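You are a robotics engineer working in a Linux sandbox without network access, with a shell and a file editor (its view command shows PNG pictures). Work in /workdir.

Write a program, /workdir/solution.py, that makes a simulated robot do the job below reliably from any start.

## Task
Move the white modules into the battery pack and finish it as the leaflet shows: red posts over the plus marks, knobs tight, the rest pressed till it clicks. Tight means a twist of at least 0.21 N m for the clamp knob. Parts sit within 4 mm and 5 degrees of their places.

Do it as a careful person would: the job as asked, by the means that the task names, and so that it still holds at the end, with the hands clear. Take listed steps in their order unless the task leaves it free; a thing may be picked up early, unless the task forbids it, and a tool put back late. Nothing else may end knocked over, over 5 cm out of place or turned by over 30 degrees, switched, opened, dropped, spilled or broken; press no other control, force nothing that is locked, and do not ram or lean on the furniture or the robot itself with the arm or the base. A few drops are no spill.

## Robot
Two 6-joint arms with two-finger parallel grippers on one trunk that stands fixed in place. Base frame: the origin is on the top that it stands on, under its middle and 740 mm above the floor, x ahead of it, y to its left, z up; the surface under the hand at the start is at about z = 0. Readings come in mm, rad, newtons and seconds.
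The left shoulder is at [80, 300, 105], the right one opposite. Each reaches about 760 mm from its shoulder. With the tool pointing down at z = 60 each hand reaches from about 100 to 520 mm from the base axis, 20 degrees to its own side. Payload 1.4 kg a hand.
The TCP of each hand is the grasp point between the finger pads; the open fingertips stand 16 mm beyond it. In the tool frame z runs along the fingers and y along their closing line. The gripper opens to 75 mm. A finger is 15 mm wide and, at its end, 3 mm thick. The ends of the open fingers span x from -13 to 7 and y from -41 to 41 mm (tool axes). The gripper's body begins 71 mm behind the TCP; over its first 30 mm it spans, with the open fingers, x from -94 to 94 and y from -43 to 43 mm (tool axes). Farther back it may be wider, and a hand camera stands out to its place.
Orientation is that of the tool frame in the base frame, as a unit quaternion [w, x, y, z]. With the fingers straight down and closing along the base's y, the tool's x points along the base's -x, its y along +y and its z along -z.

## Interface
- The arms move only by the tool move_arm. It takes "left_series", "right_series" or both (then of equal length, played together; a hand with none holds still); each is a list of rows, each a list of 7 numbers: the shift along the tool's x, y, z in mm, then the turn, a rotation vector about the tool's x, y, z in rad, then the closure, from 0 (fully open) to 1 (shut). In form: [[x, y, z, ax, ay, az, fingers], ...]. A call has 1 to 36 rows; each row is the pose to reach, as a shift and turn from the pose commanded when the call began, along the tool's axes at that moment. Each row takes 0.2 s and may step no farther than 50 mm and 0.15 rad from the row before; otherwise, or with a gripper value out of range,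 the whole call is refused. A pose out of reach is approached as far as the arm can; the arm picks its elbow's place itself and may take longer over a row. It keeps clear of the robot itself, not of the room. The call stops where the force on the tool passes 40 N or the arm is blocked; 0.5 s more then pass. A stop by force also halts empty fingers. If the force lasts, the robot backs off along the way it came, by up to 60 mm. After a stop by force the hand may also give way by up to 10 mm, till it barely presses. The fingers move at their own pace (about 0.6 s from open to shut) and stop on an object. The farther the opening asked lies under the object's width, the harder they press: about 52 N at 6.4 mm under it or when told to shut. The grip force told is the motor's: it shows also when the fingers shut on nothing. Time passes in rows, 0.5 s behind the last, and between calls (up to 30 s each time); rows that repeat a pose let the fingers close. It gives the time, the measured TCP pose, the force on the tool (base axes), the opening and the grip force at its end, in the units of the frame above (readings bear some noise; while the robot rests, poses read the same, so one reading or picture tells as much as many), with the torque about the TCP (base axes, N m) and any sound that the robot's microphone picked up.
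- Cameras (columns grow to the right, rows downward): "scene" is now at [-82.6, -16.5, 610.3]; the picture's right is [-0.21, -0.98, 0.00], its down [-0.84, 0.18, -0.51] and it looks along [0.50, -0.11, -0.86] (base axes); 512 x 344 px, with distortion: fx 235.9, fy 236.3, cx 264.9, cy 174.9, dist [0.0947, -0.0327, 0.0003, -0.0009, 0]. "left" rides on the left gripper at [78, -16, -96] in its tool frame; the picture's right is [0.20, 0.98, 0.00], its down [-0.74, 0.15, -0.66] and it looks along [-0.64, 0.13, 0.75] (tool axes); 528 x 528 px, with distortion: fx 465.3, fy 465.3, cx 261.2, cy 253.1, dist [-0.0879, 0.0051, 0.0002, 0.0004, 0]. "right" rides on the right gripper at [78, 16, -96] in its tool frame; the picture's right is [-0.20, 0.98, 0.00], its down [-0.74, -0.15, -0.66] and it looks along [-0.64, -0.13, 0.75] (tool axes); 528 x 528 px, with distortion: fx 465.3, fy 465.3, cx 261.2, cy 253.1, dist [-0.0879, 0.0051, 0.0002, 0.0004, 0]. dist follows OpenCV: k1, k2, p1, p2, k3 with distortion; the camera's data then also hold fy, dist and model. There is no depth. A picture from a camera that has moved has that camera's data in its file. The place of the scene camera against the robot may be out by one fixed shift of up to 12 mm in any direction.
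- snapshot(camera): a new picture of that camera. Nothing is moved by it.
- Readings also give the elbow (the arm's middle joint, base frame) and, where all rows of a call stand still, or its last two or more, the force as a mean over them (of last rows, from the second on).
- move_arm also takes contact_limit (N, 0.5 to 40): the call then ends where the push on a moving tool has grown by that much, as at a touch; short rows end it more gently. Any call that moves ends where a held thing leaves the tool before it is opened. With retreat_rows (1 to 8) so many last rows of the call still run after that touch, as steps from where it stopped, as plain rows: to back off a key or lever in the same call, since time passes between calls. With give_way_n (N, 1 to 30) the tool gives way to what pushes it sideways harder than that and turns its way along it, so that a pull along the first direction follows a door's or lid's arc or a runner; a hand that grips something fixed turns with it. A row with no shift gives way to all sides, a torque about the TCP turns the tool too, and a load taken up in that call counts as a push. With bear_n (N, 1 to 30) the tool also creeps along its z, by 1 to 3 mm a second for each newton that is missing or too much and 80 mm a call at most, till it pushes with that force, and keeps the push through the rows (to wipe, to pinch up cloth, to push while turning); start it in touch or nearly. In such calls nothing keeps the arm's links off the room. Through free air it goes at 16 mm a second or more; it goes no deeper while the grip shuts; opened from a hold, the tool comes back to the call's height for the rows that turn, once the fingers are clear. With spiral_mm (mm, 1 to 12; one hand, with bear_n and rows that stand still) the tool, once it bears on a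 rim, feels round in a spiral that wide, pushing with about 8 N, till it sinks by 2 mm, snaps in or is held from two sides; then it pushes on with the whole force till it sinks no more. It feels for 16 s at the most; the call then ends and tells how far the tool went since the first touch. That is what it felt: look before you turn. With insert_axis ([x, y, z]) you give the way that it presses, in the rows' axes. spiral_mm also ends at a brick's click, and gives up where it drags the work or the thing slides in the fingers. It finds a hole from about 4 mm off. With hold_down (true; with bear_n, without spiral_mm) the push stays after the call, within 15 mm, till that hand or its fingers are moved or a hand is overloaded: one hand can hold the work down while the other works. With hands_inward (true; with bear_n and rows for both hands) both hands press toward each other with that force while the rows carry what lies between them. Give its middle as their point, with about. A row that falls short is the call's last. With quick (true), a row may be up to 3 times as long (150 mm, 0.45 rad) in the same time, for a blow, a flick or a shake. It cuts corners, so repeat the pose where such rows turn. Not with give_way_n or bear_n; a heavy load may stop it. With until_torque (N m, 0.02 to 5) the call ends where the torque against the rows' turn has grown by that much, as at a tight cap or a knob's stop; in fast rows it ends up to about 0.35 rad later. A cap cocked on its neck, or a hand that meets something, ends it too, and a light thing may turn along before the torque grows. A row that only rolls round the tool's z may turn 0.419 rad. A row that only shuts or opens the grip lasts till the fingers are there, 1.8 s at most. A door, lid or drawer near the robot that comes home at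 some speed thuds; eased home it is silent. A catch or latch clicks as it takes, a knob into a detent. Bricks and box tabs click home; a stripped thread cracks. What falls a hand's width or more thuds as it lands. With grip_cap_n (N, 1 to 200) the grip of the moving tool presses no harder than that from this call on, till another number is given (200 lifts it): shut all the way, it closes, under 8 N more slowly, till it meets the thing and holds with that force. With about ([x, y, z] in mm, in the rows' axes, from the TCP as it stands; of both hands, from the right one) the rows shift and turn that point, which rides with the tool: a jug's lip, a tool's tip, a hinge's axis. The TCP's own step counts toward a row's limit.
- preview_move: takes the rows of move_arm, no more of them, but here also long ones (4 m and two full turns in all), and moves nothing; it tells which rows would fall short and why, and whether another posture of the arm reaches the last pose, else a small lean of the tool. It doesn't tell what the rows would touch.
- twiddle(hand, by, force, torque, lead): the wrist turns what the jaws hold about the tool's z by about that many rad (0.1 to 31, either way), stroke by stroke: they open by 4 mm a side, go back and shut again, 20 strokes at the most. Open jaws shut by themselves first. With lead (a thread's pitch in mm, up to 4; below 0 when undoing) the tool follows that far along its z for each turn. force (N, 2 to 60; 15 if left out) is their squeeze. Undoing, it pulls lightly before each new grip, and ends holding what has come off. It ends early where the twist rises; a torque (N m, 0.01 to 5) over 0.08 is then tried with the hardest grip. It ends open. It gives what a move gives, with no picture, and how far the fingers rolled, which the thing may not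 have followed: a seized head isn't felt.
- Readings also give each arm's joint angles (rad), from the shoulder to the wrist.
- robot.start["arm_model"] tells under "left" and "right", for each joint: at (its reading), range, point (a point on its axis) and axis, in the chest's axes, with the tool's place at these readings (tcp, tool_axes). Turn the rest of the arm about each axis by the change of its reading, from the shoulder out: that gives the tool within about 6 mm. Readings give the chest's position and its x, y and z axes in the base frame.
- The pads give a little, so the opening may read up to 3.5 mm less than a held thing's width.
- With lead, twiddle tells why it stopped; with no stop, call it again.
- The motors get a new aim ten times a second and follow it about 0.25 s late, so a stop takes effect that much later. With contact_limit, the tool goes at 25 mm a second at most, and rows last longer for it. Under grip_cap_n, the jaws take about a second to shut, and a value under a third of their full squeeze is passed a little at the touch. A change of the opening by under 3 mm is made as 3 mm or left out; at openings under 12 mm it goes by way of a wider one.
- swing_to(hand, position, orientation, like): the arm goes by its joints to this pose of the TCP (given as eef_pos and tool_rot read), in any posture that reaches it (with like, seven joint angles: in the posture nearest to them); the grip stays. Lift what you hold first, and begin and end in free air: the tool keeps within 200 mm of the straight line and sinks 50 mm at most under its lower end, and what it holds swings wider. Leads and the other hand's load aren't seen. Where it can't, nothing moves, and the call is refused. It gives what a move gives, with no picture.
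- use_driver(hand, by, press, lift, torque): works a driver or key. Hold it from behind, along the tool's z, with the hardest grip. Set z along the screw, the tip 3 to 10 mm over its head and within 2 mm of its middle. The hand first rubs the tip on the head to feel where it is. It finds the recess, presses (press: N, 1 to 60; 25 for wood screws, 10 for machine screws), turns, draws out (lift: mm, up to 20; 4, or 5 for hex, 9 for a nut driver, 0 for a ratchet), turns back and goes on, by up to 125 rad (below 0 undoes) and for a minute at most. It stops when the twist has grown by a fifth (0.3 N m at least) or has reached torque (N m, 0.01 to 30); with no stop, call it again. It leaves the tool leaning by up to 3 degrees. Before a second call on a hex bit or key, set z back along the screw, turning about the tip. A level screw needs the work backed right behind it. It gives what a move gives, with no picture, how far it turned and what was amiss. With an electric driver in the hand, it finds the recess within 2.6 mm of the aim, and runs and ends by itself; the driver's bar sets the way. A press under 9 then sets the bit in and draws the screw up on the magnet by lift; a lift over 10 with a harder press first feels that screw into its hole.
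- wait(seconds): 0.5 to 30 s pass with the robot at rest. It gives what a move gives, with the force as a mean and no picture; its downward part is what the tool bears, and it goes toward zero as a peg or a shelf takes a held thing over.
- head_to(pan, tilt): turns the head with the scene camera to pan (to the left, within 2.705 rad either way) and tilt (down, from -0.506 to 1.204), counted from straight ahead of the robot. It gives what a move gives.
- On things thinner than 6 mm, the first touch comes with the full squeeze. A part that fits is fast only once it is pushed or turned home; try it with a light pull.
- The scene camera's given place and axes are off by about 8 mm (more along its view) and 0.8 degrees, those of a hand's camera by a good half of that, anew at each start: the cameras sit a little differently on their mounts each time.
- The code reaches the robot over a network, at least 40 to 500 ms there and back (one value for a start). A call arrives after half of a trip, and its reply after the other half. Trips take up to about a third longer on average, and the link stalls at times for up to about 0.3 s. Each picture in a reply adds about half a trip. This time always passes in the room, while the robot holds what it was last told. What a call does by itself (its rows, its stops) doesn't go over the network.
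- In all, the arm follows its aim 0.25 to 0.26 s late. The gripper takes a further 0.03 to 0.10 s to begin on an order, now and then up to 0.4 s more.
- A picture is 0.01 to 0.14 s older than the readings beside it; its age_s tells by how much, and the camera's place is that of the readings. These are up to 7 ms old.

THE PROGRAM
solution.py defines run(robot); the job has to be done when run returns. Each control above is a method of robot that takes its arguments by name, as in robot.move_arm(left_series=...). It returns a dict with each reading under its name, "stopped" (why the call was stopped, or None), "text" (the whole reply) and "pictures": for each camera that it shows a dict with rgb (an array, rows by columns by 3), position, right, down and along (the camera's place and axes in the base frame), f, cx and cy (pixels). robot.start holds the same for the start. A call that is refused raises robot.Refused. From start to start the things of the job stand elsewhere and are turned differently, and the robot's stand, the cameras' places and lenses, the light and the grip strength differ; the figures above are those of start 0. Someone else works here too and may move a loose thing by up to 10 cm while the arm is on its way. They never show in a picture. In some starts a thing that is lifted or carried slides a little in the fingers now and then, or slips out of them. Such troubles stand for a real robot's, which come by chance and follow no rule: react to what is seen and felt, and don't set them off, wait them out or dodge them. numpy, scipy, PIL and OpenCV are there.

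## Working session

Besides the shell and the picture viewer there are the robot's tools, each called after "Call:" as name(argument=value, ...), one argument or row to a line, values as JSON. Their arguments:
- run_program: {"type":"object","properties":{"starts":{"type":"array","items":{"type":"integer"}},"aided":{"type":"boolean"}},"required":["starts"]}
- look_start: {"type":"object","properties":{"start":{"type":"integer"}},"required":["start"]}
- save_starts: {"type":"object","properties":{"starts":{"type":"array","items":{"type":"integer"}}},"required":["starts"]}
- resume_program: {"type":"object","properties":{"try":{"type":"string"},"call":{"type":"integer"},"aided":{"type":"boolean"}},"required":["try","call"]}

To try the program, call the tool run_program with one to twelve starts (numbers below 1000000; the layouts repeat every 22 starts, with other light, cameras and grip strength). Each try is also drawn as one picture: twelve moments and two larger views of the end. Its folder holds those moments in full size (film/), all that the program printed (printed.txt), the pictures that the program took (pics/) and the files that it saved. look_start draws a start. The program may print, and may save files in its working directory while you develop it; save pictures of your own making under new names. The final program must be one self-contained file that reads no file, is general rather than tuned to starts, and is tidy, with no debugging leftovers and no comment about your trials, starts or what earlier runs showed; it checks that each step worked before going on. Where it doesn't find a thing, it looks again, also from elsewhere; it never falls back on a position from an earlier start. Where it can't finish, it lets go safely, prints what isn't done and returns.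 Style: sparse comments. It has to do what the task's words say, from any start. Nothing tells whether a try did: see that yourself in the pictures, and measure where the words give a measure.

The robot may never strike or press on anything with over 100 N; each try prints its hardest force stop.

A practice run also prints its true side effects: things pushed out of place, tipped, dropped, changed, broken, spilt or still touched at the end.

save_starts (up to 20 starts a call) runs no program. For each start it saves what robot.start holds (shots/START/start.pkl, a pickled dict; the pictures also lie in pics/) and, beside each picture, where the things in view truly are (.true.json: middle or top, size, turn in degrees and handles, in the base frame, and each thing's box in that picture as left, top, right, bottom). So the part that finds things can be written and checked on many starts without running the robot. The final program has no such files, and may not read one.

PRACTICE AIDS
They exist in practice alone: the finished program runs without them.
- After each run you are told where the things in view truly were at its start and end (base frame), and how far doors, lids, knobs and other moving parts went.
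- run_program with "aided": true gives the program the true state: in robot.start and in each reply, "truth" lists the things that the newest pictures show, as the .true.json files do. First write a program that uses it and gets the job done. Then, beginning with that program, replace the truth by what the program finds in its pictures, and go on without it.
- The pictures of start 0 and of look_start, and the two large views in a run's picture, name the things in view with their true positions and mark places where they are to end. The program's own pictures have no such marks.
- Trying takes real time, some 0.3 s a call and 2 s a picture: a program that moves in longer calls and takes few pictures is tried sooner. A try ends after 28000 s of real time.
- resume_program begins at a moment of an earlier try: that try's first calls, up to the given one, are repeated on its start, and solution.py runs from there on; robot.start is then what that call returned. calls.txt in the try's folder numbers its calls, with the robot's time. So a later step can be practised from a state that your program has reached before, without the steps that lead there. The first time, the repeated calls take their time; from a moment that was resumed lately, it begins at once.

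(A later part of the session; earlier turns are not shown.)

```bash
cd /workdir; cat src/k_work.py
```

```text
# The job: the leaflet's steps, in their order.

NOTCH, KNOB_GAP, KNOB_TOOL = 7.2 * DEG, 48.0, 112.0
THREAD_TOP, PITCH, TIGHT = 82.3, 1.0, 0.4
CLICKING = (LINK, RED_CAP, BLACK_CAP, MONITOR, PLUG)


class Seat:
    """A part's place in the chassis; where its mouth is open to one side, the part passes it that wide along x."""

    def __init__(self, kind, x, y, z, mouth, yaw=0.0, wide=0.0):
        self.kind, self.local, self.mouth, self.wide = kind, flat(x, y, yaw, z), mouth, wide
        self.thing, self.meant, self.fast, self.turns = None, None, False, 0.0


def leaflet_steps():
    return [[Seat(MODULE, (k - 1.5) * BAY, 0, FLOOR, 18, k * math.pi) for k in range(4)],
            [Seat(SPACER, k * BAY, 0, FLOOR, 57, wide=2.5 * int(k / 2)) for k in range(-2, 3)],
            [Seat(FRAME, 0, 0, 68, 16)],
            [Seat(KNOB, s * STUD, 0, THREAD_TOP, 2) for s in BOTH],
            [Seat(LINK, k * BAY, POST if k else -POST, 70.5, 11.5) for k in range(-1, 2)],
            [Seat(RED_CAP, 1.5 * BAY, -POST, 70.3, 11.7)],
            [Seat(BLACK_CAP, -1.5 * BAY, -POST, 70.3, 11.7)],
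            [Seat(MONITOR, -75, -94, 12, 9.2)],
            [Seat(PLUG, 75, -94, 12, 9.2)]]


class Job(Handler):
    def __init__(self, robot):
        super().__init__(robot)
        self.steps, self.promise = leaflet_steps(), None

    def seat_pose(self, seat):
        T = self.chassis.T @ seat.local
        if seat.kind in (LINK, RED_CAP, BLACK_CAP):
            posts = np.array([apply(inv(T) @ module.T, (0, s * POST, 59.5)) for module in self.world.all(MODULE) for s in BOTH])
            posts = posts[np.linalg.norm(posts, axis=1) < 45]
            slope = (posts[-1, 1] - posts[0, 1]) / (posts[-1, 0] - posts[0, 0]) if len(posts) > 1 else 0.0
            T = T @ flat(*posts.mean(0)[:2], slope)
        return T

    def route(self, thing, seats):
        kind = thing.kind
        goals = [Stop(functools.partial(self.seat_pose, seat), turn, seat.mouth, self.chassis, seat)
                 for seat in seats for turn in turns_of(kind)]
        sockets = [Stop(lambda s=stand: s.T @ pose((44 if kind is PLUG else -44, 0, 6.7)), turn, 9.3, stand)
                   for stand in self.world.all(STAND) for turn in (0, math.pi) if kind in (MONITOR, PLUG)]
        return self.planner.route(thing, goals, sockets)

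    def adopt(self, thing, route):
        """Takes a route as the plan; where it costs more than the last plan promised, that one is not to be made again."""
        planned_for, cost, tools = self.promise or (None, 0.0, [])
        if planned_for is thing and route.cost > cost + 2:
            dbg('LETDOWN %.1f %.1f' % (cost, route.cost)) #dbg
            self.planner.failures += tools
        self.promise = (thing, route.cost, route.tools)
        return route

    def clicked(self, arm, most):
        """Presses harder step by step; gives whether a click was heard."""
        with contextlib.suppress(Trouble):
            for force in range(8, most + 1, 4):
                if arm.heard("snap", "click"):
                    break
                arm.follow([arm.joints_for(shifted(arm.tool, (0, 0, -2)))], push=force)
                dbg('press', force, arm.tool[:3, 3], arm.sounds) #dbg
        return arm.heard("snap", "click")

    def pushed_in(self, thing, stop):
        """Presses a part that has found its way in; the plug sticks so early that only pressing tells."""
        seat, arm, inside = stop.seat, self.arms[thing.hand], min(stop.mouth - 3, 8)
        if self.height_over(thing, stop) > (stop.mouth - 0.5 if seat.kind is PLUG else inside):
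            return False
        if seat.kind in CLICKING:
            seat.fast = self.clicked(arm, 28)
        else:
            self.clicked(arm, 8)
            inside = 3.5 if seat.kind is FRAME else inside
            seat.fast = self.height_over(thing, stop) < inside
            dbg('depth %.1f' % self.height_over(thing, stop)) #dbg
        if not seat.fast:
            arm.follow([arm.posture.q], push=3)
        return seat.fast or seat.kind in CLICKING and self.height_over(thing, stop) < inside

    def fit_in(self, thing, stop):
        seat, hand = stop.seat, thing.hand
        self.enter(thing, stop, functools.partial(self.start_thread if seat.kind is KNOB else self.pushed_in, thing, stop))
        seat.thing, seat.meant = thing, inv(self.chassis.T) @ stop.pose()
        self.let_go(thing, stop)
        self.check(seat, hand)

    def sits(self, seat):
        """Whether a part is in its place or, if it has yet to click, at least stuck in it."""
        off, slack = difference(inv(self.chassis.T) @ seat.thing.T, seat.meant), seat.kind in CLICKING and not seat.fast
        if np.linalg.norm(off[:3]) > 1.8 or np.linalg.norm(off[3:5]) > 2 * DEG: dbg('sits', mmdeg(off)) #dbg
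        return np.linalg.norm(off[:3]) < 3.5 + 5 * slack and np.linalg.norm(off[3:5]) < (4 + 18 * slack) * DEG

    def check(self, seat, hand):
        """Looks whether a part sits in its place; a small one that shows in no picture is judged by how it went in."""
        thing, seen = seat.thing, False
        for aside in (0, 0.6, -0.6):
            if aside:
                dbg('NOT SEEN SEATED') #dbg
                self.world.loosen(thing.at, spread(1.5, 2))
                hand = self.bring_camera(thing.T[:3, 3], 240, aside)
            if hand and self.sees(hand, thing, self.eyes.take(hand)):
                seen = True
                if self.sits(seat):
                    return
        if seen or not seat.fast or seat.kind in LARGE:
            if not seen:
                self.eyes.lose(thing)
            self.unseat(seat)

    @staticmethod
    def unseat(seat):
        seat.thing.loose = True
        seat.thing, seat.fast, seat.turns = None, False, 0.0
        raise Trouble(f"the {seat.kind.name} does not sit in its place")

    def press_home(self, seat):
        """Presses a part from above with the shut fingers till it clicks."""
        thing, heard, proud = seat.thing, False, []
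        obstacles = self.planner.obstacles(without=thing)
        for x in {LINK: (0, -22, 22), MONITOR: (0, -18, 18)}.get(seat.kind, (0, 0)):
            top = (x, 0, thing.shape.high[2])
            tools = [pose(apply(thing.T, top), down(yaw, lean)) @ pose((0, 0, -16))
                     for lean in (0, 0.2, -0.2, 0.45, -0.45, 0.7, -0.7) for yaw in np.arange(12) * math.pi / 6]
            options = [(min(self.planner.margin(hand, shifted(T, (0, 0, 20))), 0.3) + T[2, 2] ** 2 - 0.1 * (hand in self.parked), hand, T)
                       for hand in HANDS for T in tools if self.planner.margin(hand, T) > 0.08 and self.planner.room(hand, T, 0, obstacles) > 3]
            if heard or not options:
                continue
            _, hand, T = max(options, key=lambda option: option[0])
            arm = self.take_up(hand)
            arm.closure, arm.push_at = 1.0, np.array([-5 * np.sign(round(T[2, 0], 1)), 0, 16])
            self.travel(hand, shifted(T, (0, 0, 25)))
            self.sees(hand, thing, self.eyes.take(hand))
            T = shifted(T, apply(thing.T, top) - apply(T, arm.push_at))
            arm.settle(shifted(T, (0, 0, 8)), arm.push_at[None], 1.2)
            arm.sounds.clear()
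            arm.move(T, 6, push=3)
            heard = self.clicked(arm, 32)
            arm.follow([arm.posture.q], push=3)
            proud.append(apply(arm.tool, arm.push_at)[2] - apply(self.chassis.T @ seat.meant, top)[2])
            dbg('proud', proud) #dbg
            arm.relax()
            arm.move(shifted(arm.tool, (0, 0, 25)), 10, touching=True)
        if not heard and max(proud, default=9) > 2:
            self.unseat(seat)
        seat.fast = True
        self.world.define(thing, self.chassis.T @ seat.meant, SEATED, self.world.place(self.chassis))
        self.check(seat, next(hand for hand in HANDS if hand not in self.parked))

    def free_turns(self, hand, tool_at, way):
        """The angles to which the tool can go round a knob, as far as the arm's limits and the room allow."""
        obstacles = [(shape, at) for shape, at in self.planner.obstacles(hand) if shape in (LEAFLET.shape, TRUNK, *BERTHS)]
        turns = way * NOTCH * np.arange(41)
        for count, turn in enumerate(turns[1:], 1):
            if self.planner.margin(hand, tool_at(turn)) < 0.06 or self.planner.room(hand, tool_at(turn), KNOB_GAP, obstacles) < 8:
                break
        return turns[:count]

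    def knob_hold(self, seat):
        """The hand for a knob, and its tool's pose by roll and rise: upright, or leaning as little as the reach demands."""
        def hold(hand, lean, roll, rise=0.0):
            pads = apply(self.chassis.T, (*seat.local[:2, 3], KNOB_TOOL - 8 + rise))
            bearing = math.atan2(*(pads - arm_foot(hand))[1::-1])
            return pose(pads, rz(bearing) @ ry(-lean) @ down(roll)) @ pose((0, 0, -8))

        for lean in np.arange(0, 0.26, 0.01):
            ease = {hand: min(self.planner.margin(hand, hold(hand, lean, 0.0)), 0.25) for hand in HANDS}
            if max(ease.values()) > 0.068:
                hand = max(HANDS, key=lambda hand: (ease[hand] > 0.068, ease[hand] - 0.006 * (hand in self.parked)))
                dbg('knob hold', hand, lean, ease) #dbg
                return hand, functools.partial(hold, hand, lean)
        raise Missing("the knob is out of reach")

    def start_thread(self, thing, stop):
        """Turns a knob onto its stud and tries it with a light pull."""
        def tool_at(turn):
            return stop.pose() @ flat(0, 0, turn) @ inv(thing.T)

        arm, T = self.take_up(thing.hand), tool_at(0.0)
        arm.follow([arm.joints_for(tool_at(turn)) for turn in self.free_turns(arm.hand, tool_at, -1)], push=3, until_torque=0.35)
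        turn, low = wrap(heading(arm.tool) - heading(T) + 2.5) - 2.5, arm.tool
        arm.follow([arm.joints_for(shifted(low, (0, 0, 5)))], push=-3)
        caught = arm.tool[2, 3] - low[2, 3] < 3.5 and arm.holds(thing.width)
        dbg('thread', turn / DEG, 'rise', arm.tool[2, 3] - low[2, 3]) #dbg
        if caught:
            stop.turn, stop.seat.turns = stop.turn + turn, -turn / (2 * math.pi)
        else:
            arm.follow([arm.joints_for(shifted(low, (0, 0, 12)))], touching=True)
            arm.follow(rows_through(arm.hand, [arm.posture.q, arm.joints_for(shifted(T, (0, 0, low[2, 3] - T[2, 3] + 12)))]))
        return caught

    def wind(self, seat, until=99.0):
        """Screws a knob down, stroke by stroke, till it is tight or has made that many turns."""
        knob, world, width = seat.thing, self.world, KNOB.grasps[0].width
        hand, hold = self.knob_hold(seat)
        arm = self.take_up(hand)
        start, end = (self.free_turns(hand, hold, way)[-1] for way in (1, -1))
        stroke = start - end
        if stroke < 4 * NOTCH:
            raise Missing("there is no room to turn the knob")

        def rows(turns):
            return [arm.joints_for(hold(start - turn)) for turn in turns]

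        def turned():
            return wrap(heading(hold(start)) - heading(arm.tool) - 2.5) + 2.5

        arm.closure = 1 - KNOB_GAP / FULL_GAP
        self.travel(hand, hold(start - NOTCH, 25))
        self.eyes.look(hand)
        arm.move(hold(start), 10)
        for _ in range(40):
            arm.settle(hold(start), FINGERTIPS, 1.8, 3)
            arm.grip(0)
            if not arm.holds(width):
                raise Trouble("the knob was missed")
            end, twist = min(stroke, 2 * math.pi * (until - seat.turns)), 0.0
            if arm.follow(rows(np.arange(NOTCH, end + NOTCH / 2, NOTCH)), touching=True, until_torque=TIGHT - 0.02):
                for q in rows(np.arange(turned() + 0.06, stroke, 0.06)[:8]):
                    if twist < TIGHT and arm.holds(width):
                        arm.follow([q], touching=True)
                        twist = (STIFFNESS[5] * (q - arm.posture.q)[5] + arm.torque[2]) / 2
                        dbg('twist %.2f %.2f' % (twist, arm.torque[2])) #dbg
            seat.turns += turned() / (2 * math.pi)
            seat.fast = twist >= TIGHT and arm.holds(width)
            dbg('stroke %.0f turns %.2f' % (turned() / DEG, seat.turns), mmdeg(difference(arm.tool, hold(start - turned()))), '%.2f' % arm.torque[2], arm.posture.gap) #dbg
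            arm.grip(KNOB_GAP)
            if seat.fast or seat.turns > until - 0.05:
                break
            arm.follow(rows(np.append(np.arange(turned() - NOTCH, 0, -NOTCH), 0)))
        else:
            raise Trouble("the knob does not get tight")
        T = self.chassis.T @ flat(*seat.local[:2, 3], 0, max(THREAD_TOP - PITCH * seat.turns, 75.5))
        world.define(knob, pose(T[:3, 3], rz(heading(arm.tool) + math.pi / 2 - 18 * DEG)), spread((0.4, 0.4, 1), (0.3, 0.3, 10)), world.place(self.chassis))
        world.loosen(world.all(FRAME)[0].at, spread((0.5, 0.5, 0.5), (0.3, 0.3, 0)))
        arm.move(shifted(arm.tool, (0, 0, 30)), 10)
        fitted = self.eyes.look(hand)
        dbg('wound', knob in fitted, mmdeg(difference(inv(self.chassis.T) @ knob.T, np.eye(4)))) #dbg

    def clamp(self, seats):
        """Runs one knob down close to the frame before the other is tightened, so that the frame stays level."""
        near = THREAD_TOP - 76.8
        seats = sorted((seat for seat in seats if not seat.fast), key=lambda seat: self.nearer_hand(seat.thing.T[:3, 3]) in self.parked)
        if len(seats) == 2 and max(seat.turns for seat in seats) * PITCH < near - 0.1:
            self.wind(seats[0], near / PITCH)
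        else:
            self.wind(min(seats, key=lambda seat: seat.turns))

    def advance(self, seats):
        """Does the next thing that a step needs."""
        free, thing = [seat for seat in seats if not seat.thing], self.held
        unfinished = [seat for seat in seats if seat.thing and not seat.fast]
        if thing:
            route = self.route(thing, free)
            if route is None:
                self.set_down(thing)
                raise (Missing if self.held else Trouble)(f"no way was found for the {thing}")
            (self.fit_in if route.stop.seat else self.put)(thing, self.adopt(thing, route).stop)
        elif unfinished and seats[0].kind is not KNOB:
            self.press_home(unfinished[0])
        elif not free:
            self.clamp(seats)
        else:
            self.fetch(free)

    def fetch(self, seats):
        kind = seats[0].kind
        self.search([kind] + [FULL_RACK] * (kind is SPACER), patient=not any(thing.loose for thing in self.world.all(kind)))
        loose = [thing for thing in self.world.all(kind) if thing.loose]
        routes = [(route, thing) for thing in loose for route in [self.route(thing, seats)] if route]
        if routes:
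            route, thing = min(routes, key=lambda option: (not option[1].dropped, option[0].cost))
            dbg('costs', [round(r[0], 1) for r, t in routes]) #dbg
            return self.pick(thing, self.adopt(thing, route).hand, route.grasp)
        for thing in loose:
            drag = self.planner.drag(thing)
            if drag:
                return self.draw_nearer(thing, *drag)
        for thing in loose:
            self.world.shake([thing], 5)
            if thing not in self.look_at(thing.T[:3, 3], 260):
                self.eyes.lose(thing)
        raise Missing(f"no {kind.name} was found within reach")

    def set_down(self, thing):
        """Sets the held thing on the table as it ought to rest or, failing that, as it hangs, to be looked for anew."""
        tilts = [lying(thing.shape, down(0, lean) @ thing.T[:3, :3]) for lean in fan(0.75, 0.25)]
        for ways in (None, [(T, 0.1 * apply(T, thing.shape.middle)[2]) for T in tilts]):
            route = self.planner.search(thing, self.planner.table_stops(thing, ways), [])
            if route:
                self.put(thing, route.stop)
                if ways:
                    self.eyes.lose(thing)
                return

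    def persist(self, action, done, patience):
        """Repeats an action till all is done, recovering from mishaps while the patience lasts."""
        for _ in range(6 * patience):
            if done() or patience <= 0:
                break
            checkpoint(self) #dbg
            self.attempt = None
            try:
                action()
            except (Trouble, self.robot.Refused, ValueError, LookupError) as trouble:
                print("Mishap:", trouble)
                if not isinstance(trouble, Trouble): dbg(traceback.format_exc()) #dbg
                dbg('TROUBLE', trouble) #dbg
                if CFG.get('halt'): raise #dbg
                patience -= {Missing: 3, Slip: 0.5}.get(type(trouble), 1)
                if self.attempt and not isinstance(trouble, Slip):
                    self.planner.failures.append(self.attempt)
                if self.held:
                    self.held.setbacks += 1
                self.promise = None
                self.recover()
        return done()

    def work(self):
        going = self.persist(self.survey, lambda: self.surveyed, 6)
        for seats in self.steps:
            going = going and self.persist(lambda: self.advance(seats), lambda: all(seat.fast for seat in seats), 10 + 2 * len(seats))

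    def finish(self):
        for action in (self.recover, lambda: self.held and self.set_down(self.held), *(functools.partial(self.park, hand) for hand in HANDS)):
            with contextlib.suppress(Trouble, self.robot.Refused):
                action()
        left = [seat.kind.name for seats in self.steps for seat in seats if not seat.fast]
        print("Not done: " + ", ".join(left) if left else "The pack is finished.")
```

```bash
cd /workdir; cat src/j_job.py
```

```text
# Picking a part up and setting it down.

SLIDES = (spread((0.3, 0.1, 0.3), (0.2, 0.6, 0.2)), spread((4, 0.5, 4), (1, 6, 1)), spread((8, 1, 8), (2, 20, 2)))
SEATED = spread((0.4, 0.4, 0.3), (0.3, 0.3, 0.3))
TRIES = ((0, 0), (0, 0), (0, 0), (2, 0), (-2, 0), (0, 0), (0, 2), (0, -2), (4, 0), (-4, 0))
FINGERTIPS = np.array([(0, -20, 10), (0, 20, 10)])


def key_points(kind):
    """Points on a part's foot that have to meet their places."""
    reach = {FRAME: (STUD, 0), LINK: (BAY / 2, 0), MODULE: (25, 58), SPACER: (0, 47), MONITOR: (20, 0), PLUG: (15, 0)}.get(kind, (0, 0))
    return np.array([(s * reach[0], s * reach[1], 0) for s in BOTH])


def heading(T):
    return yaw_of(T @ pose(R=ry(math.pi)))


def top_of(thing):
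    return apply(thing.T, thing.shape.hull)[:, 2].max()


class Handler(Cell):
    def __init__(self, robot):
        super().__init__(robot)
        self.attempt = None

    @property
    def held(self):
        return next((thing for thing in self.world.things if thing.hand), None)

    def backed_off(self, hand, T, rise):
        """A pose that much higher, backed along the tool as far as the arm's reach allows."""
        back = -T[:3, 2] / max(-T[2, 2], 0.7)
        return self.planner.easiest(hand, [shifted(T, rise * (s * back + (1 - s) * Z)) for s in (1, 0.5, 0, 1.5)])

    def lift(self, hand, rise):
        arm = self.arms[hand]
        if self.planner.margin(hand, shifted(arm.tool, (0, 0, rise))) > 0.02:
            arm.move(shifted(arm.tool, (0, 0, rise)), 10, touching=True)
        else:
            arm.follow(rows_through(hand, [arm.posture.q, self.planner.raised(hand, arm.posture.q, arm.reading[2, 3] + rise + 6)]),
                       touching=True)

    def sees(self, hand, thing, view):
        """Whether a thing shows about where it is thought to be; it may have tipped or not have gone all the way in."""
        self.eyes.look(hand, view)
        doubt = spread((4, 4, 2), (6, 6, 4) if thing.kind in (MONITOR, PLUG) or thing.dropped and thing.loose else (1.5, 1.5, 4))
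        was = thing.T #dbg
        seen = thing in self.world.things and \
            self.world.best_fit(hand, view, thing, (0 * doubt, doubt), -thing.T[:3, :3] @ thing.shape.middle)
        if seen and thing.kind is FRAME:
            self.eyes.find_ends(hand, view, thing)
        if not seen or self.world.last_merit < 0.4 or angle_between(was, thing.T) > 3 * DEG or np.linalg.norm((was - thing.T)[:3, 3]) > 2.5: dbg('sees', seen, seen and '%.2f' % self.world.last_merit, mmdeg(difference(thing.T, was))) #dbg
        return seen

    def see_target(self, hand, thing, sd, surely=True):
        self.world.loosen(thing.at, sd)
        view = self.eyes.take(hand)
        if self.sees(hand, thing, view):
            self.mind_way_up(hand, view, thing)
        elif surely or thing not in self.world.things or self.eyes.shown(hand, view, thing)[0] > 0.4:
            self.eyes.lose(thing)
            raise Trouble(f"the {thing} is not where it was")

    def mind_way_up(self, hand, view, thing):
        if self.eyes.is_upended(hand, view, thing):
            raise Slip(f"the {thing} is the other way up")

    def see_load(self, thing, others=()):
        """Fits the held thing, which may have slid, and the things that it is to meet; gives those of them that fit."""
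        hand, helper = thing.hand, self.arms[thing.hand].other.hand
        if not self.arms[hand].holds(thing.width):
            raise Slip(f"the {thing} has slipped")
        view = self.eyes.take(hand)
        was = thing.T #dbg
        seen = self.world.best_fit(hand, view, thing, SLIDES, thing.T[:3, 3])
        if self.world.last_merit < 0.4 or np.linalg.norm(apply(thing.T, thing.shape.middle) - apply(was, thing.shape.middle)) > 2.5 or angle_between(was, thing.T) > 3 * DEG: dbg('load %.2f' % self.world.last_merit, mmdeg(difference(thing.T, was))) #dbg
        fitted = self.eyes.track(hand, view, others)
        if seen:
            self.mind_way_up(hand, view, thing)
        if helper not in self.parked:
            was = inv(self.chassis.T) @ self.world.where(thing) #dbg
            view = self.eyes.take(helper)
            self.eyes.track(helper, view, others)
            seen |= self.world.best_fit(helper, view, thing, (SLIDES[0] * (not seen), *SLIDES[1:]), thing.T[:3, 3])
            if thing.kind is FRAME:
                self.eyes.find_ends(helper, view, thing)
            dbg('helper %.2f' % self.world.last_merit, mmdeg(difference(inv(self.chassis.T) @ self.world.where(thing), was))) #dbg
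        thing.unseen = 0 if seen else thing.unseen + 1
        return fitted

    def bring_helper(self, thing):
        """Sets the other hand's camera where it sees the held thing from another side."""
        helper = self.arms[thing.hand].other.hand
        points = apply(self.world.where(thing), key_points(thing.kind))
        target = min(points, key=lambda point: np.linalg.norm(point - arm_foot(helper)))
        across = math.atan2(*self.world.tool(thing.hand)[1::-1, 1]) - math.atan2(*(target - arm_foot(helper))[1::-1])
        T = self.planner.view_pose(helper, target, 230, wrap(across, math.pi))
        if T is not None:
            self.parked.discard(helper)
            with contextlib.suppress(NoWay):
                self.go(helper, self.arms[helper].joints_for(T))

    def take_hold(self, thing, hand, grasp):
        arm = self.take_up(hand)

        def tool_at(rise=0.0):
            return self.backed_off(hand, thing.T @ grasp.entry, rise)

        self.attempt = (hand, tool_at())
        gap = self.planner.opening(hand, tool_at(), grasp.span, self.planner.obstacles(without=thing))[0]
        dbg('pick', thing, hand, 'lean %.0f gap %.0f' % (math.acos(-tool_at()[2, 2]) / DEG, gap), thing.T[:3, 3], '' if grasp in thing.kind.grasps else 'MAKESHIFT %s %.0f' % (apply(grasp.T, (0, 0, 10)), angle_between(grasp.T, grasp.entry) / DEG)) #dbg
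        depth = top_of(thing) - apply(tool_at(), (0, 0, 16))[2]
        arm.closure = 1 - gap / FULL_GAP
        self.travel(hand, tool_at(depth + 35))
        self.see_target(hand, thing, spread((2, 2, 0), (0, 0, 2)), surely=False)
        arm.move(tool_at(depth + 6))
        self.see_target(hand, thing, spread((0.5, 0.5, 0), (0, 0, 0.5)))
        arm.settle(tool_at(depth + 6), FINGERTIPS, 0.3 * (gap - grasp.span), 3)
        arm.move(tool_at(), 10)
        self.eyes.track(hand, self.eyes.take(hand), [thing])
        if arm.miss(tool_at(), FINGERTIPS) > 7 or not arm.settle(tool_at(), FINGERTIPS, 1.3, 3) < 4:
            raise Trouble(f"the fingers do not get round the {thing}")
        off = mmdeg(difference(inv(tool_at()) @ arm.tool, np.eye(4))) #dbg
        arm.grip(0)
        dbg('at grasp', off, 'gap', arm.posture.gap, grasp.width) #dbg

    def draw_nearer(self, thing, hand, grasp, shift):
        arm = self.arms[hand]
        self.take_hold(thing, hand, grasp)
        before = arm.tool
        arm.move(shifted(before, shift), 8, touching=True)
        arm.grip(min(grasp.span + 14, FULL_GAP))
        thing.T = shifted(thing.T, (arm.tool - before)[:3, 3] * (1, 1, 0))
        arm.move(shifted(arm.tool, 55 * -arm.tool[:3, 2]), 10, touching=True)
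        self.see_target(hand, thing, spread((12, 12, 0), (0, 0, 12)))

    def pick(self, thing, hand, grasp):
        arm, world, rise = self.arms[hand], self.world, self.planner.clear_rise(thing, thing.T)
        self.take_hold(thing, hand, grasp)
        if not arm.holds(grasp.width):
            world.loosen(thing.at, spread((4, 4, 0), (0, 0, 6)))
            raise Trouble(f"the {thing} was missed")
        world.attach(thing, hand, grasp)
        if grasp not in thing.kind.grasps:
            world.loosen(thing.at, spread((2, 0.5, 2), (3, 4, 3)), thing.T[:3, 3])
            thing.setbacks, rise = 1, rise + 15
        self.lift(hand, rise)
        self.see_load(thing)

    def height_over(self, thing, stop):
        return apply(inv(stop.pose()) @ self.world.where(thing), key_points(thing.kind))[:, 2].max()

    def enter(self, thing, stop, has_entered):
        """Lowers the held thing onto a stop, looking and aiming anew till it has gone in."""
        hand, world = thing.hand, self.world
        arm = self.take_up(hand)
        beside = [stop.base] + [t for t in world.things if stop.seat and t.kind.mass and not t.loose] if stop.base else []

        def tool_at(rise):
            return stop.pose(rise) @ inv(thing.T)

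        def hover():
            self.travel(hand, tool_at(self.planner.clear_rise(thing, stop.pose()) + 8))
            return self.see_load(thing, beside)

        def mind_hold():
            room = self.planner.opening(hand, tool_at(0), thing.width, self.planner.obstacles())[1]
            if room < -2 or self.planner.margin(hand, tool_at(0)) < 0.01:
                raise Trouble(f"the {thing} has shifted in the fingers")
            if stop.base and thing.unseen > 2:
                raise Trouble(f"the {thing} does not hang as it should")

        def off(): #dbg
            return mmdeg(difference(inv(stop.pose()) @ world.where(thing), np.eye(4))) #dbg
        dbg('put', thing, stop.seat and stop.seat.local[:3, 3], 'lean %.0f' % (math.acos(-tool_at(0)[2, 2]) / DEG), stop.pose()[:3, 3]) #dbg
        self.attempt = (hand, tool_at(0))
        world.shake(beside, 0.7)
        if not hover() and beside:
            dbg('BASE NOT SEEN') #dbg
            self.regain(beside)
            hover()
        if thing.kind is FRAME:
            self.bring_helper(thing)
            self.see_load(thing, beside)
            arm.move(tool_at(self.height_over(thing, stop)), 10)
        arm.push_at = apply(thing.T, thing.shape.middle)
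        deep, wide = stop.mouth > 30, self.chassis.T[:3, 0] * (stop.seat.wide if stop.seat else 0)
        for attempt, (ahead, aside) in enumerate(TRIES):
            mind_hold()
            aim = rz(heading(arm.tool) + math.pi / 2 * deep) @ (ahead, aside, 0) * (0.7 if thing.kind is FRAME else 1)
            arm.move(shifted(tool_at(stop.mouth + 5), aim + wide), 10)
            if attempt == (0 if stop.cost or thing.kind is PLUG and stop.base or thing.unseen else 1):
                self.bring_helper(thing)
            self.see_load(thing, beside)
            mind_hold()
            if stop.base:
                arm.settle(shifted(tool_at(stop.mouth + 3), aim + wide), apply(thing.T, key_points(thing.kind)), 0.8)
            over = off() #dbg
            if deep:
                arm.move(shifted(tool_at(stop.mouth - 12), aim + wide), 6, touching=True)
                dbg('mouth', off()) #dbg
                if self.height_over(thing, stop) > stop.mouth - 6:
                    continue
                if wide.any():
                    arm.move(shifted(tool_at(stop.mouth - 18), aim), 6, touching=True)
            arm.sounds.clear()
            arm.move(shifted(tool_at(-1), aim), 6, push=3)
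            dbg('over', over, 'down', off(), arm.sounds) #dbg
            if has_entered():
                return
        raise Trouble(f"the {thing} does not go in")

    def put(self, thing, stop):
        self.enter(thing, stop, lambda: not stop.base or self.height_over(thing, stop) < min(stop.mouth - 3, 8))
        self.let_go(thing, stop)
        if thing.unseen:
            self.eyes.lose(thing)

    def let_go(self, thing, stop):
        hand, world = thing.hand, self.world
        arm = self.take_up(hand)
        gap = self.planner.opening(hand, arm.tool, thing.width, self.planner.obstacles())[0]
        if stop.seat:
            world.detach(thing, stop.pose(), SEATED, world.place(stop.base))
            thing.loose = False
        elif stop.base:
            world.detach(thing, stop.pose(), 2 * SEATED, world.place(stop.base))
        else:
            off = difference(world.where(thing), stop.pose()) * (1, 1, 0, 0, 0, 1)
            world.detach(thing, nudged(stop.pose(), off), spread((2, 2, 0.3), (0.5, 0.5, 2)), world.place(thing))
        arm.relax()
        arm.grip(gap)
        if arm.posture.gap < gap - 4:
            dbg('OPENING BLOCKED', gap, arm.posture.gap) #dbg
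            arm.grip(max(arm.posture.gap - 3, thing.width + 3))
        arm.move(self.backed_off(hand, arm.tool, top_of(thing) - apply(arm.tool, (0, 0, 16))[2] + 25), 10)

    def recover(self):
        """After a mishap: finds out what the hands still hold, and lifts them clear."""
        for hand, arm in self.arms.items():
            thing = arm.posture.held
            if hand in self.parked:
                continue
            if thing and not arm.holds(thing.width):
                self.world.detach(thing, self.world.where(thing), SEATED, None)
                self.eyes.lose(thing)
            with contextlib.suppress(Trouble):
                if arm.push:
                    arm.relax()
                if arm.closure == 1 and not arm.posture.held:
                    arm.grip(arm.posture.gap + 12)
                load = arm.posture.held
                lowest = apply(self.world.where(load), load.shape.hull)[:, 2].min() if load else arm.tool[2, 3] - 16
                if lowest < 115:
                    self.lift(hand, 125 - lowest)
```

```bash
cd /workdir; export OMP_NUM_THREADS=1 OPENBLAS_NUM_THREADS=1; cat rp.py; cat pv.py; ls runs/052_start131/ | grep ck_7; sed -n 766,776p runs/052_start131/calls.txt | cut -c1-200
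```

```text
# rp.py RUN ck upto [calls to draw]: replays logged replies through the present code
import sys,os
exec(open('devw.py').read())
class Done(BaseException): pass
class Replay:
    class Refused(Exception): pass
    def __init__(s,d,n,upto):
        s.d=d;s.calls=pickle.load(open(d+'/log.pkl','rb'))[1];s.upto=upto
        s.start={'pictures':{h:loadpic(d+'/pics/000_%s.png'%h) for h in HANDS}} if os.path.exists(d+'/pics/000_left.png') else None
        C=[l.split() for l in open(d+'/calls.txt') if l.split()[0].isdigit()]
        s.base=int(C[-1][0])-len(s.calls);s.n=n
        P=sorted(glob.glob(d+'/pics/*.png'),key=lambda p:int(os.path.basename(p).split('_')[0]))
        S=[s.base+i+1 for i,c in enumerate(s.calls) if c[0]=='snapshot'];s.pics=dict(zip(S,P[-len(S):]))
    def __getattr__(s,name):
        if name.startswith('__'): raise AttributeError(name)
        def f(**kw):
            s.hook(s.n)
            if s.n>=s.upto: raise Done()
            c=s.calls[s.n-s.base];s.n+=1
            if c[0]!=name: print('DIVERGED at',s.n,c[0],name);raise Done()
            r=dict(c[2])
            if name=='snapshot': r['pictures']={c[1]['camera']:loadpic(s.pics[s.n])};s.last=(s.n,c[1]['camera'])
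            return r
        return f
def replay(run,ck,upto,draw=(),each=None,scale=1.2):
    d='runs/'+run;R=Replay(d,ck,upto);R.last=(0,None);job=load(d+'/ck_%d.pkl'%ck,R);ims=[]
    take=job.eyes.view_of
    def view_of(eye,p): R.view=take(eye,p);return R.view
    job.eyes.view_of=view_of
    def hook(n):
        if each: each(n,job,R)
        if R.last[0]==n and n in draw:
            im=overlay(job.world,R.last[1],R.view,scale);cv2.putText(im,str(n),(3,14),0,0.5,(0,255,255),1);ims.append(im)
    R.hook=hook
    globals()['dbg']=lambda *a:print(R.n,*a)
    try: job.work()
    except Done: pass
    if ims: tile(ims,min(len(ims),2 if scale>1 else 3))
    return job
if sys.argv[0]=='rp.py':
    def each(n,job,R):
        c=R.calls[n-R.base-1];hand=next((h for h in HANDS if h+'_series' in c[1]),None)
        if hand: T=job.world.tool(hand);print(n,hand,len(c[1][hand+'_series']),'tool',T[:3,3],'z',T[:3,2]*10,'F',c[2][hand+'_contact_force'],'gap',c[2][hand+'_finger_gap'],'q',job.world.arms[hand].q/DEG)
        else: print(n,c[0])
    job=replay(sys.argv[1],int(sys.argv[2]),int(sys.argv[3]),[int(a) for a in sys.argv[4:]],each)
import sys,cv2,numpy as np,os,glob
# pv.py RUNDIR-suffix a b [cols scale]
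d='runs/'+sys.argv[1];a,b=int(sys.argv[2]),int(sys.argv[3])
cols=int(sys.argv[4]) if len(sys.argv)>4 else 3;scale=float(sys.argv[5]) if len(sys.argv)>5 else 0.8
P=sorted(glob.glob(d+'/pics/*.png'),key=lambda p:int(os.path.basename(p).split('_')[0]))
C=[int(l.split()[0]) for l in open(d+'/calls.txt') if 'snapshot' in l]
n=min(len(P),len(C));name=dict(zip(P[-n:],C[-n:]));P=[p for p in P if a<=name.get(p,-1)<=b]
ims=[]
for f in P:
    im=cv2.imread(f)
    if im.shape[0]==im.shape[1]: im=im[::-1,::-1].copy()
    im=(255*(im/255)**0.8).astype(np.uint8)
    im=cv2.resize(im,None,fx=scale,fy=scale,interpolation=cv2.INTER_CUBIC if scale>1 else cv2.INTER_AREA)
    cv2.putText(im,'%d %s'%(name[f],os.path.basename(f)[:-4]),(3,14),0,0.5,(0,255,255),1)
    ims.append(im)
H=max(i.shape[0] for i in ims);W=max(i.shape[1] for i in ims)
ims=[cv2.copyMakeBorder(i,0,H-i.shape[0],0,W-i.shape[1],cv2.BORDER_CONSTANT) for i in ims]
while len(ims)%cols: ims.append(np.zeros_like(ims[0]))
cv2.imwrite('v/m.png',np.vstack([np.hstack(ims[i:i+cols]) for i in range(0,len(ims),cols)]))
ck_707.pkl
ck_718.pkl
ck_72.pkl
ck_728.pkl
ck_741.pkl
ck_753.pkl
ck_757.pkl
ck_766.pkl
ck_775.pkl
ck_783.pkl
ck_791.pkl
766 1793.8 s move_arm
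767 1801.8 s move_arm
768 1802.8 s move_arm
769 1808.8 s move_arm
770 1808.9 s snapshot
771 1818.3 s move_arm
772 1826.4 s move_arm
773 1829.3 s move_arm
774 1829.4 s snapshot
775 1835.3 s move_arm
776 1843.3 s move_arm
```

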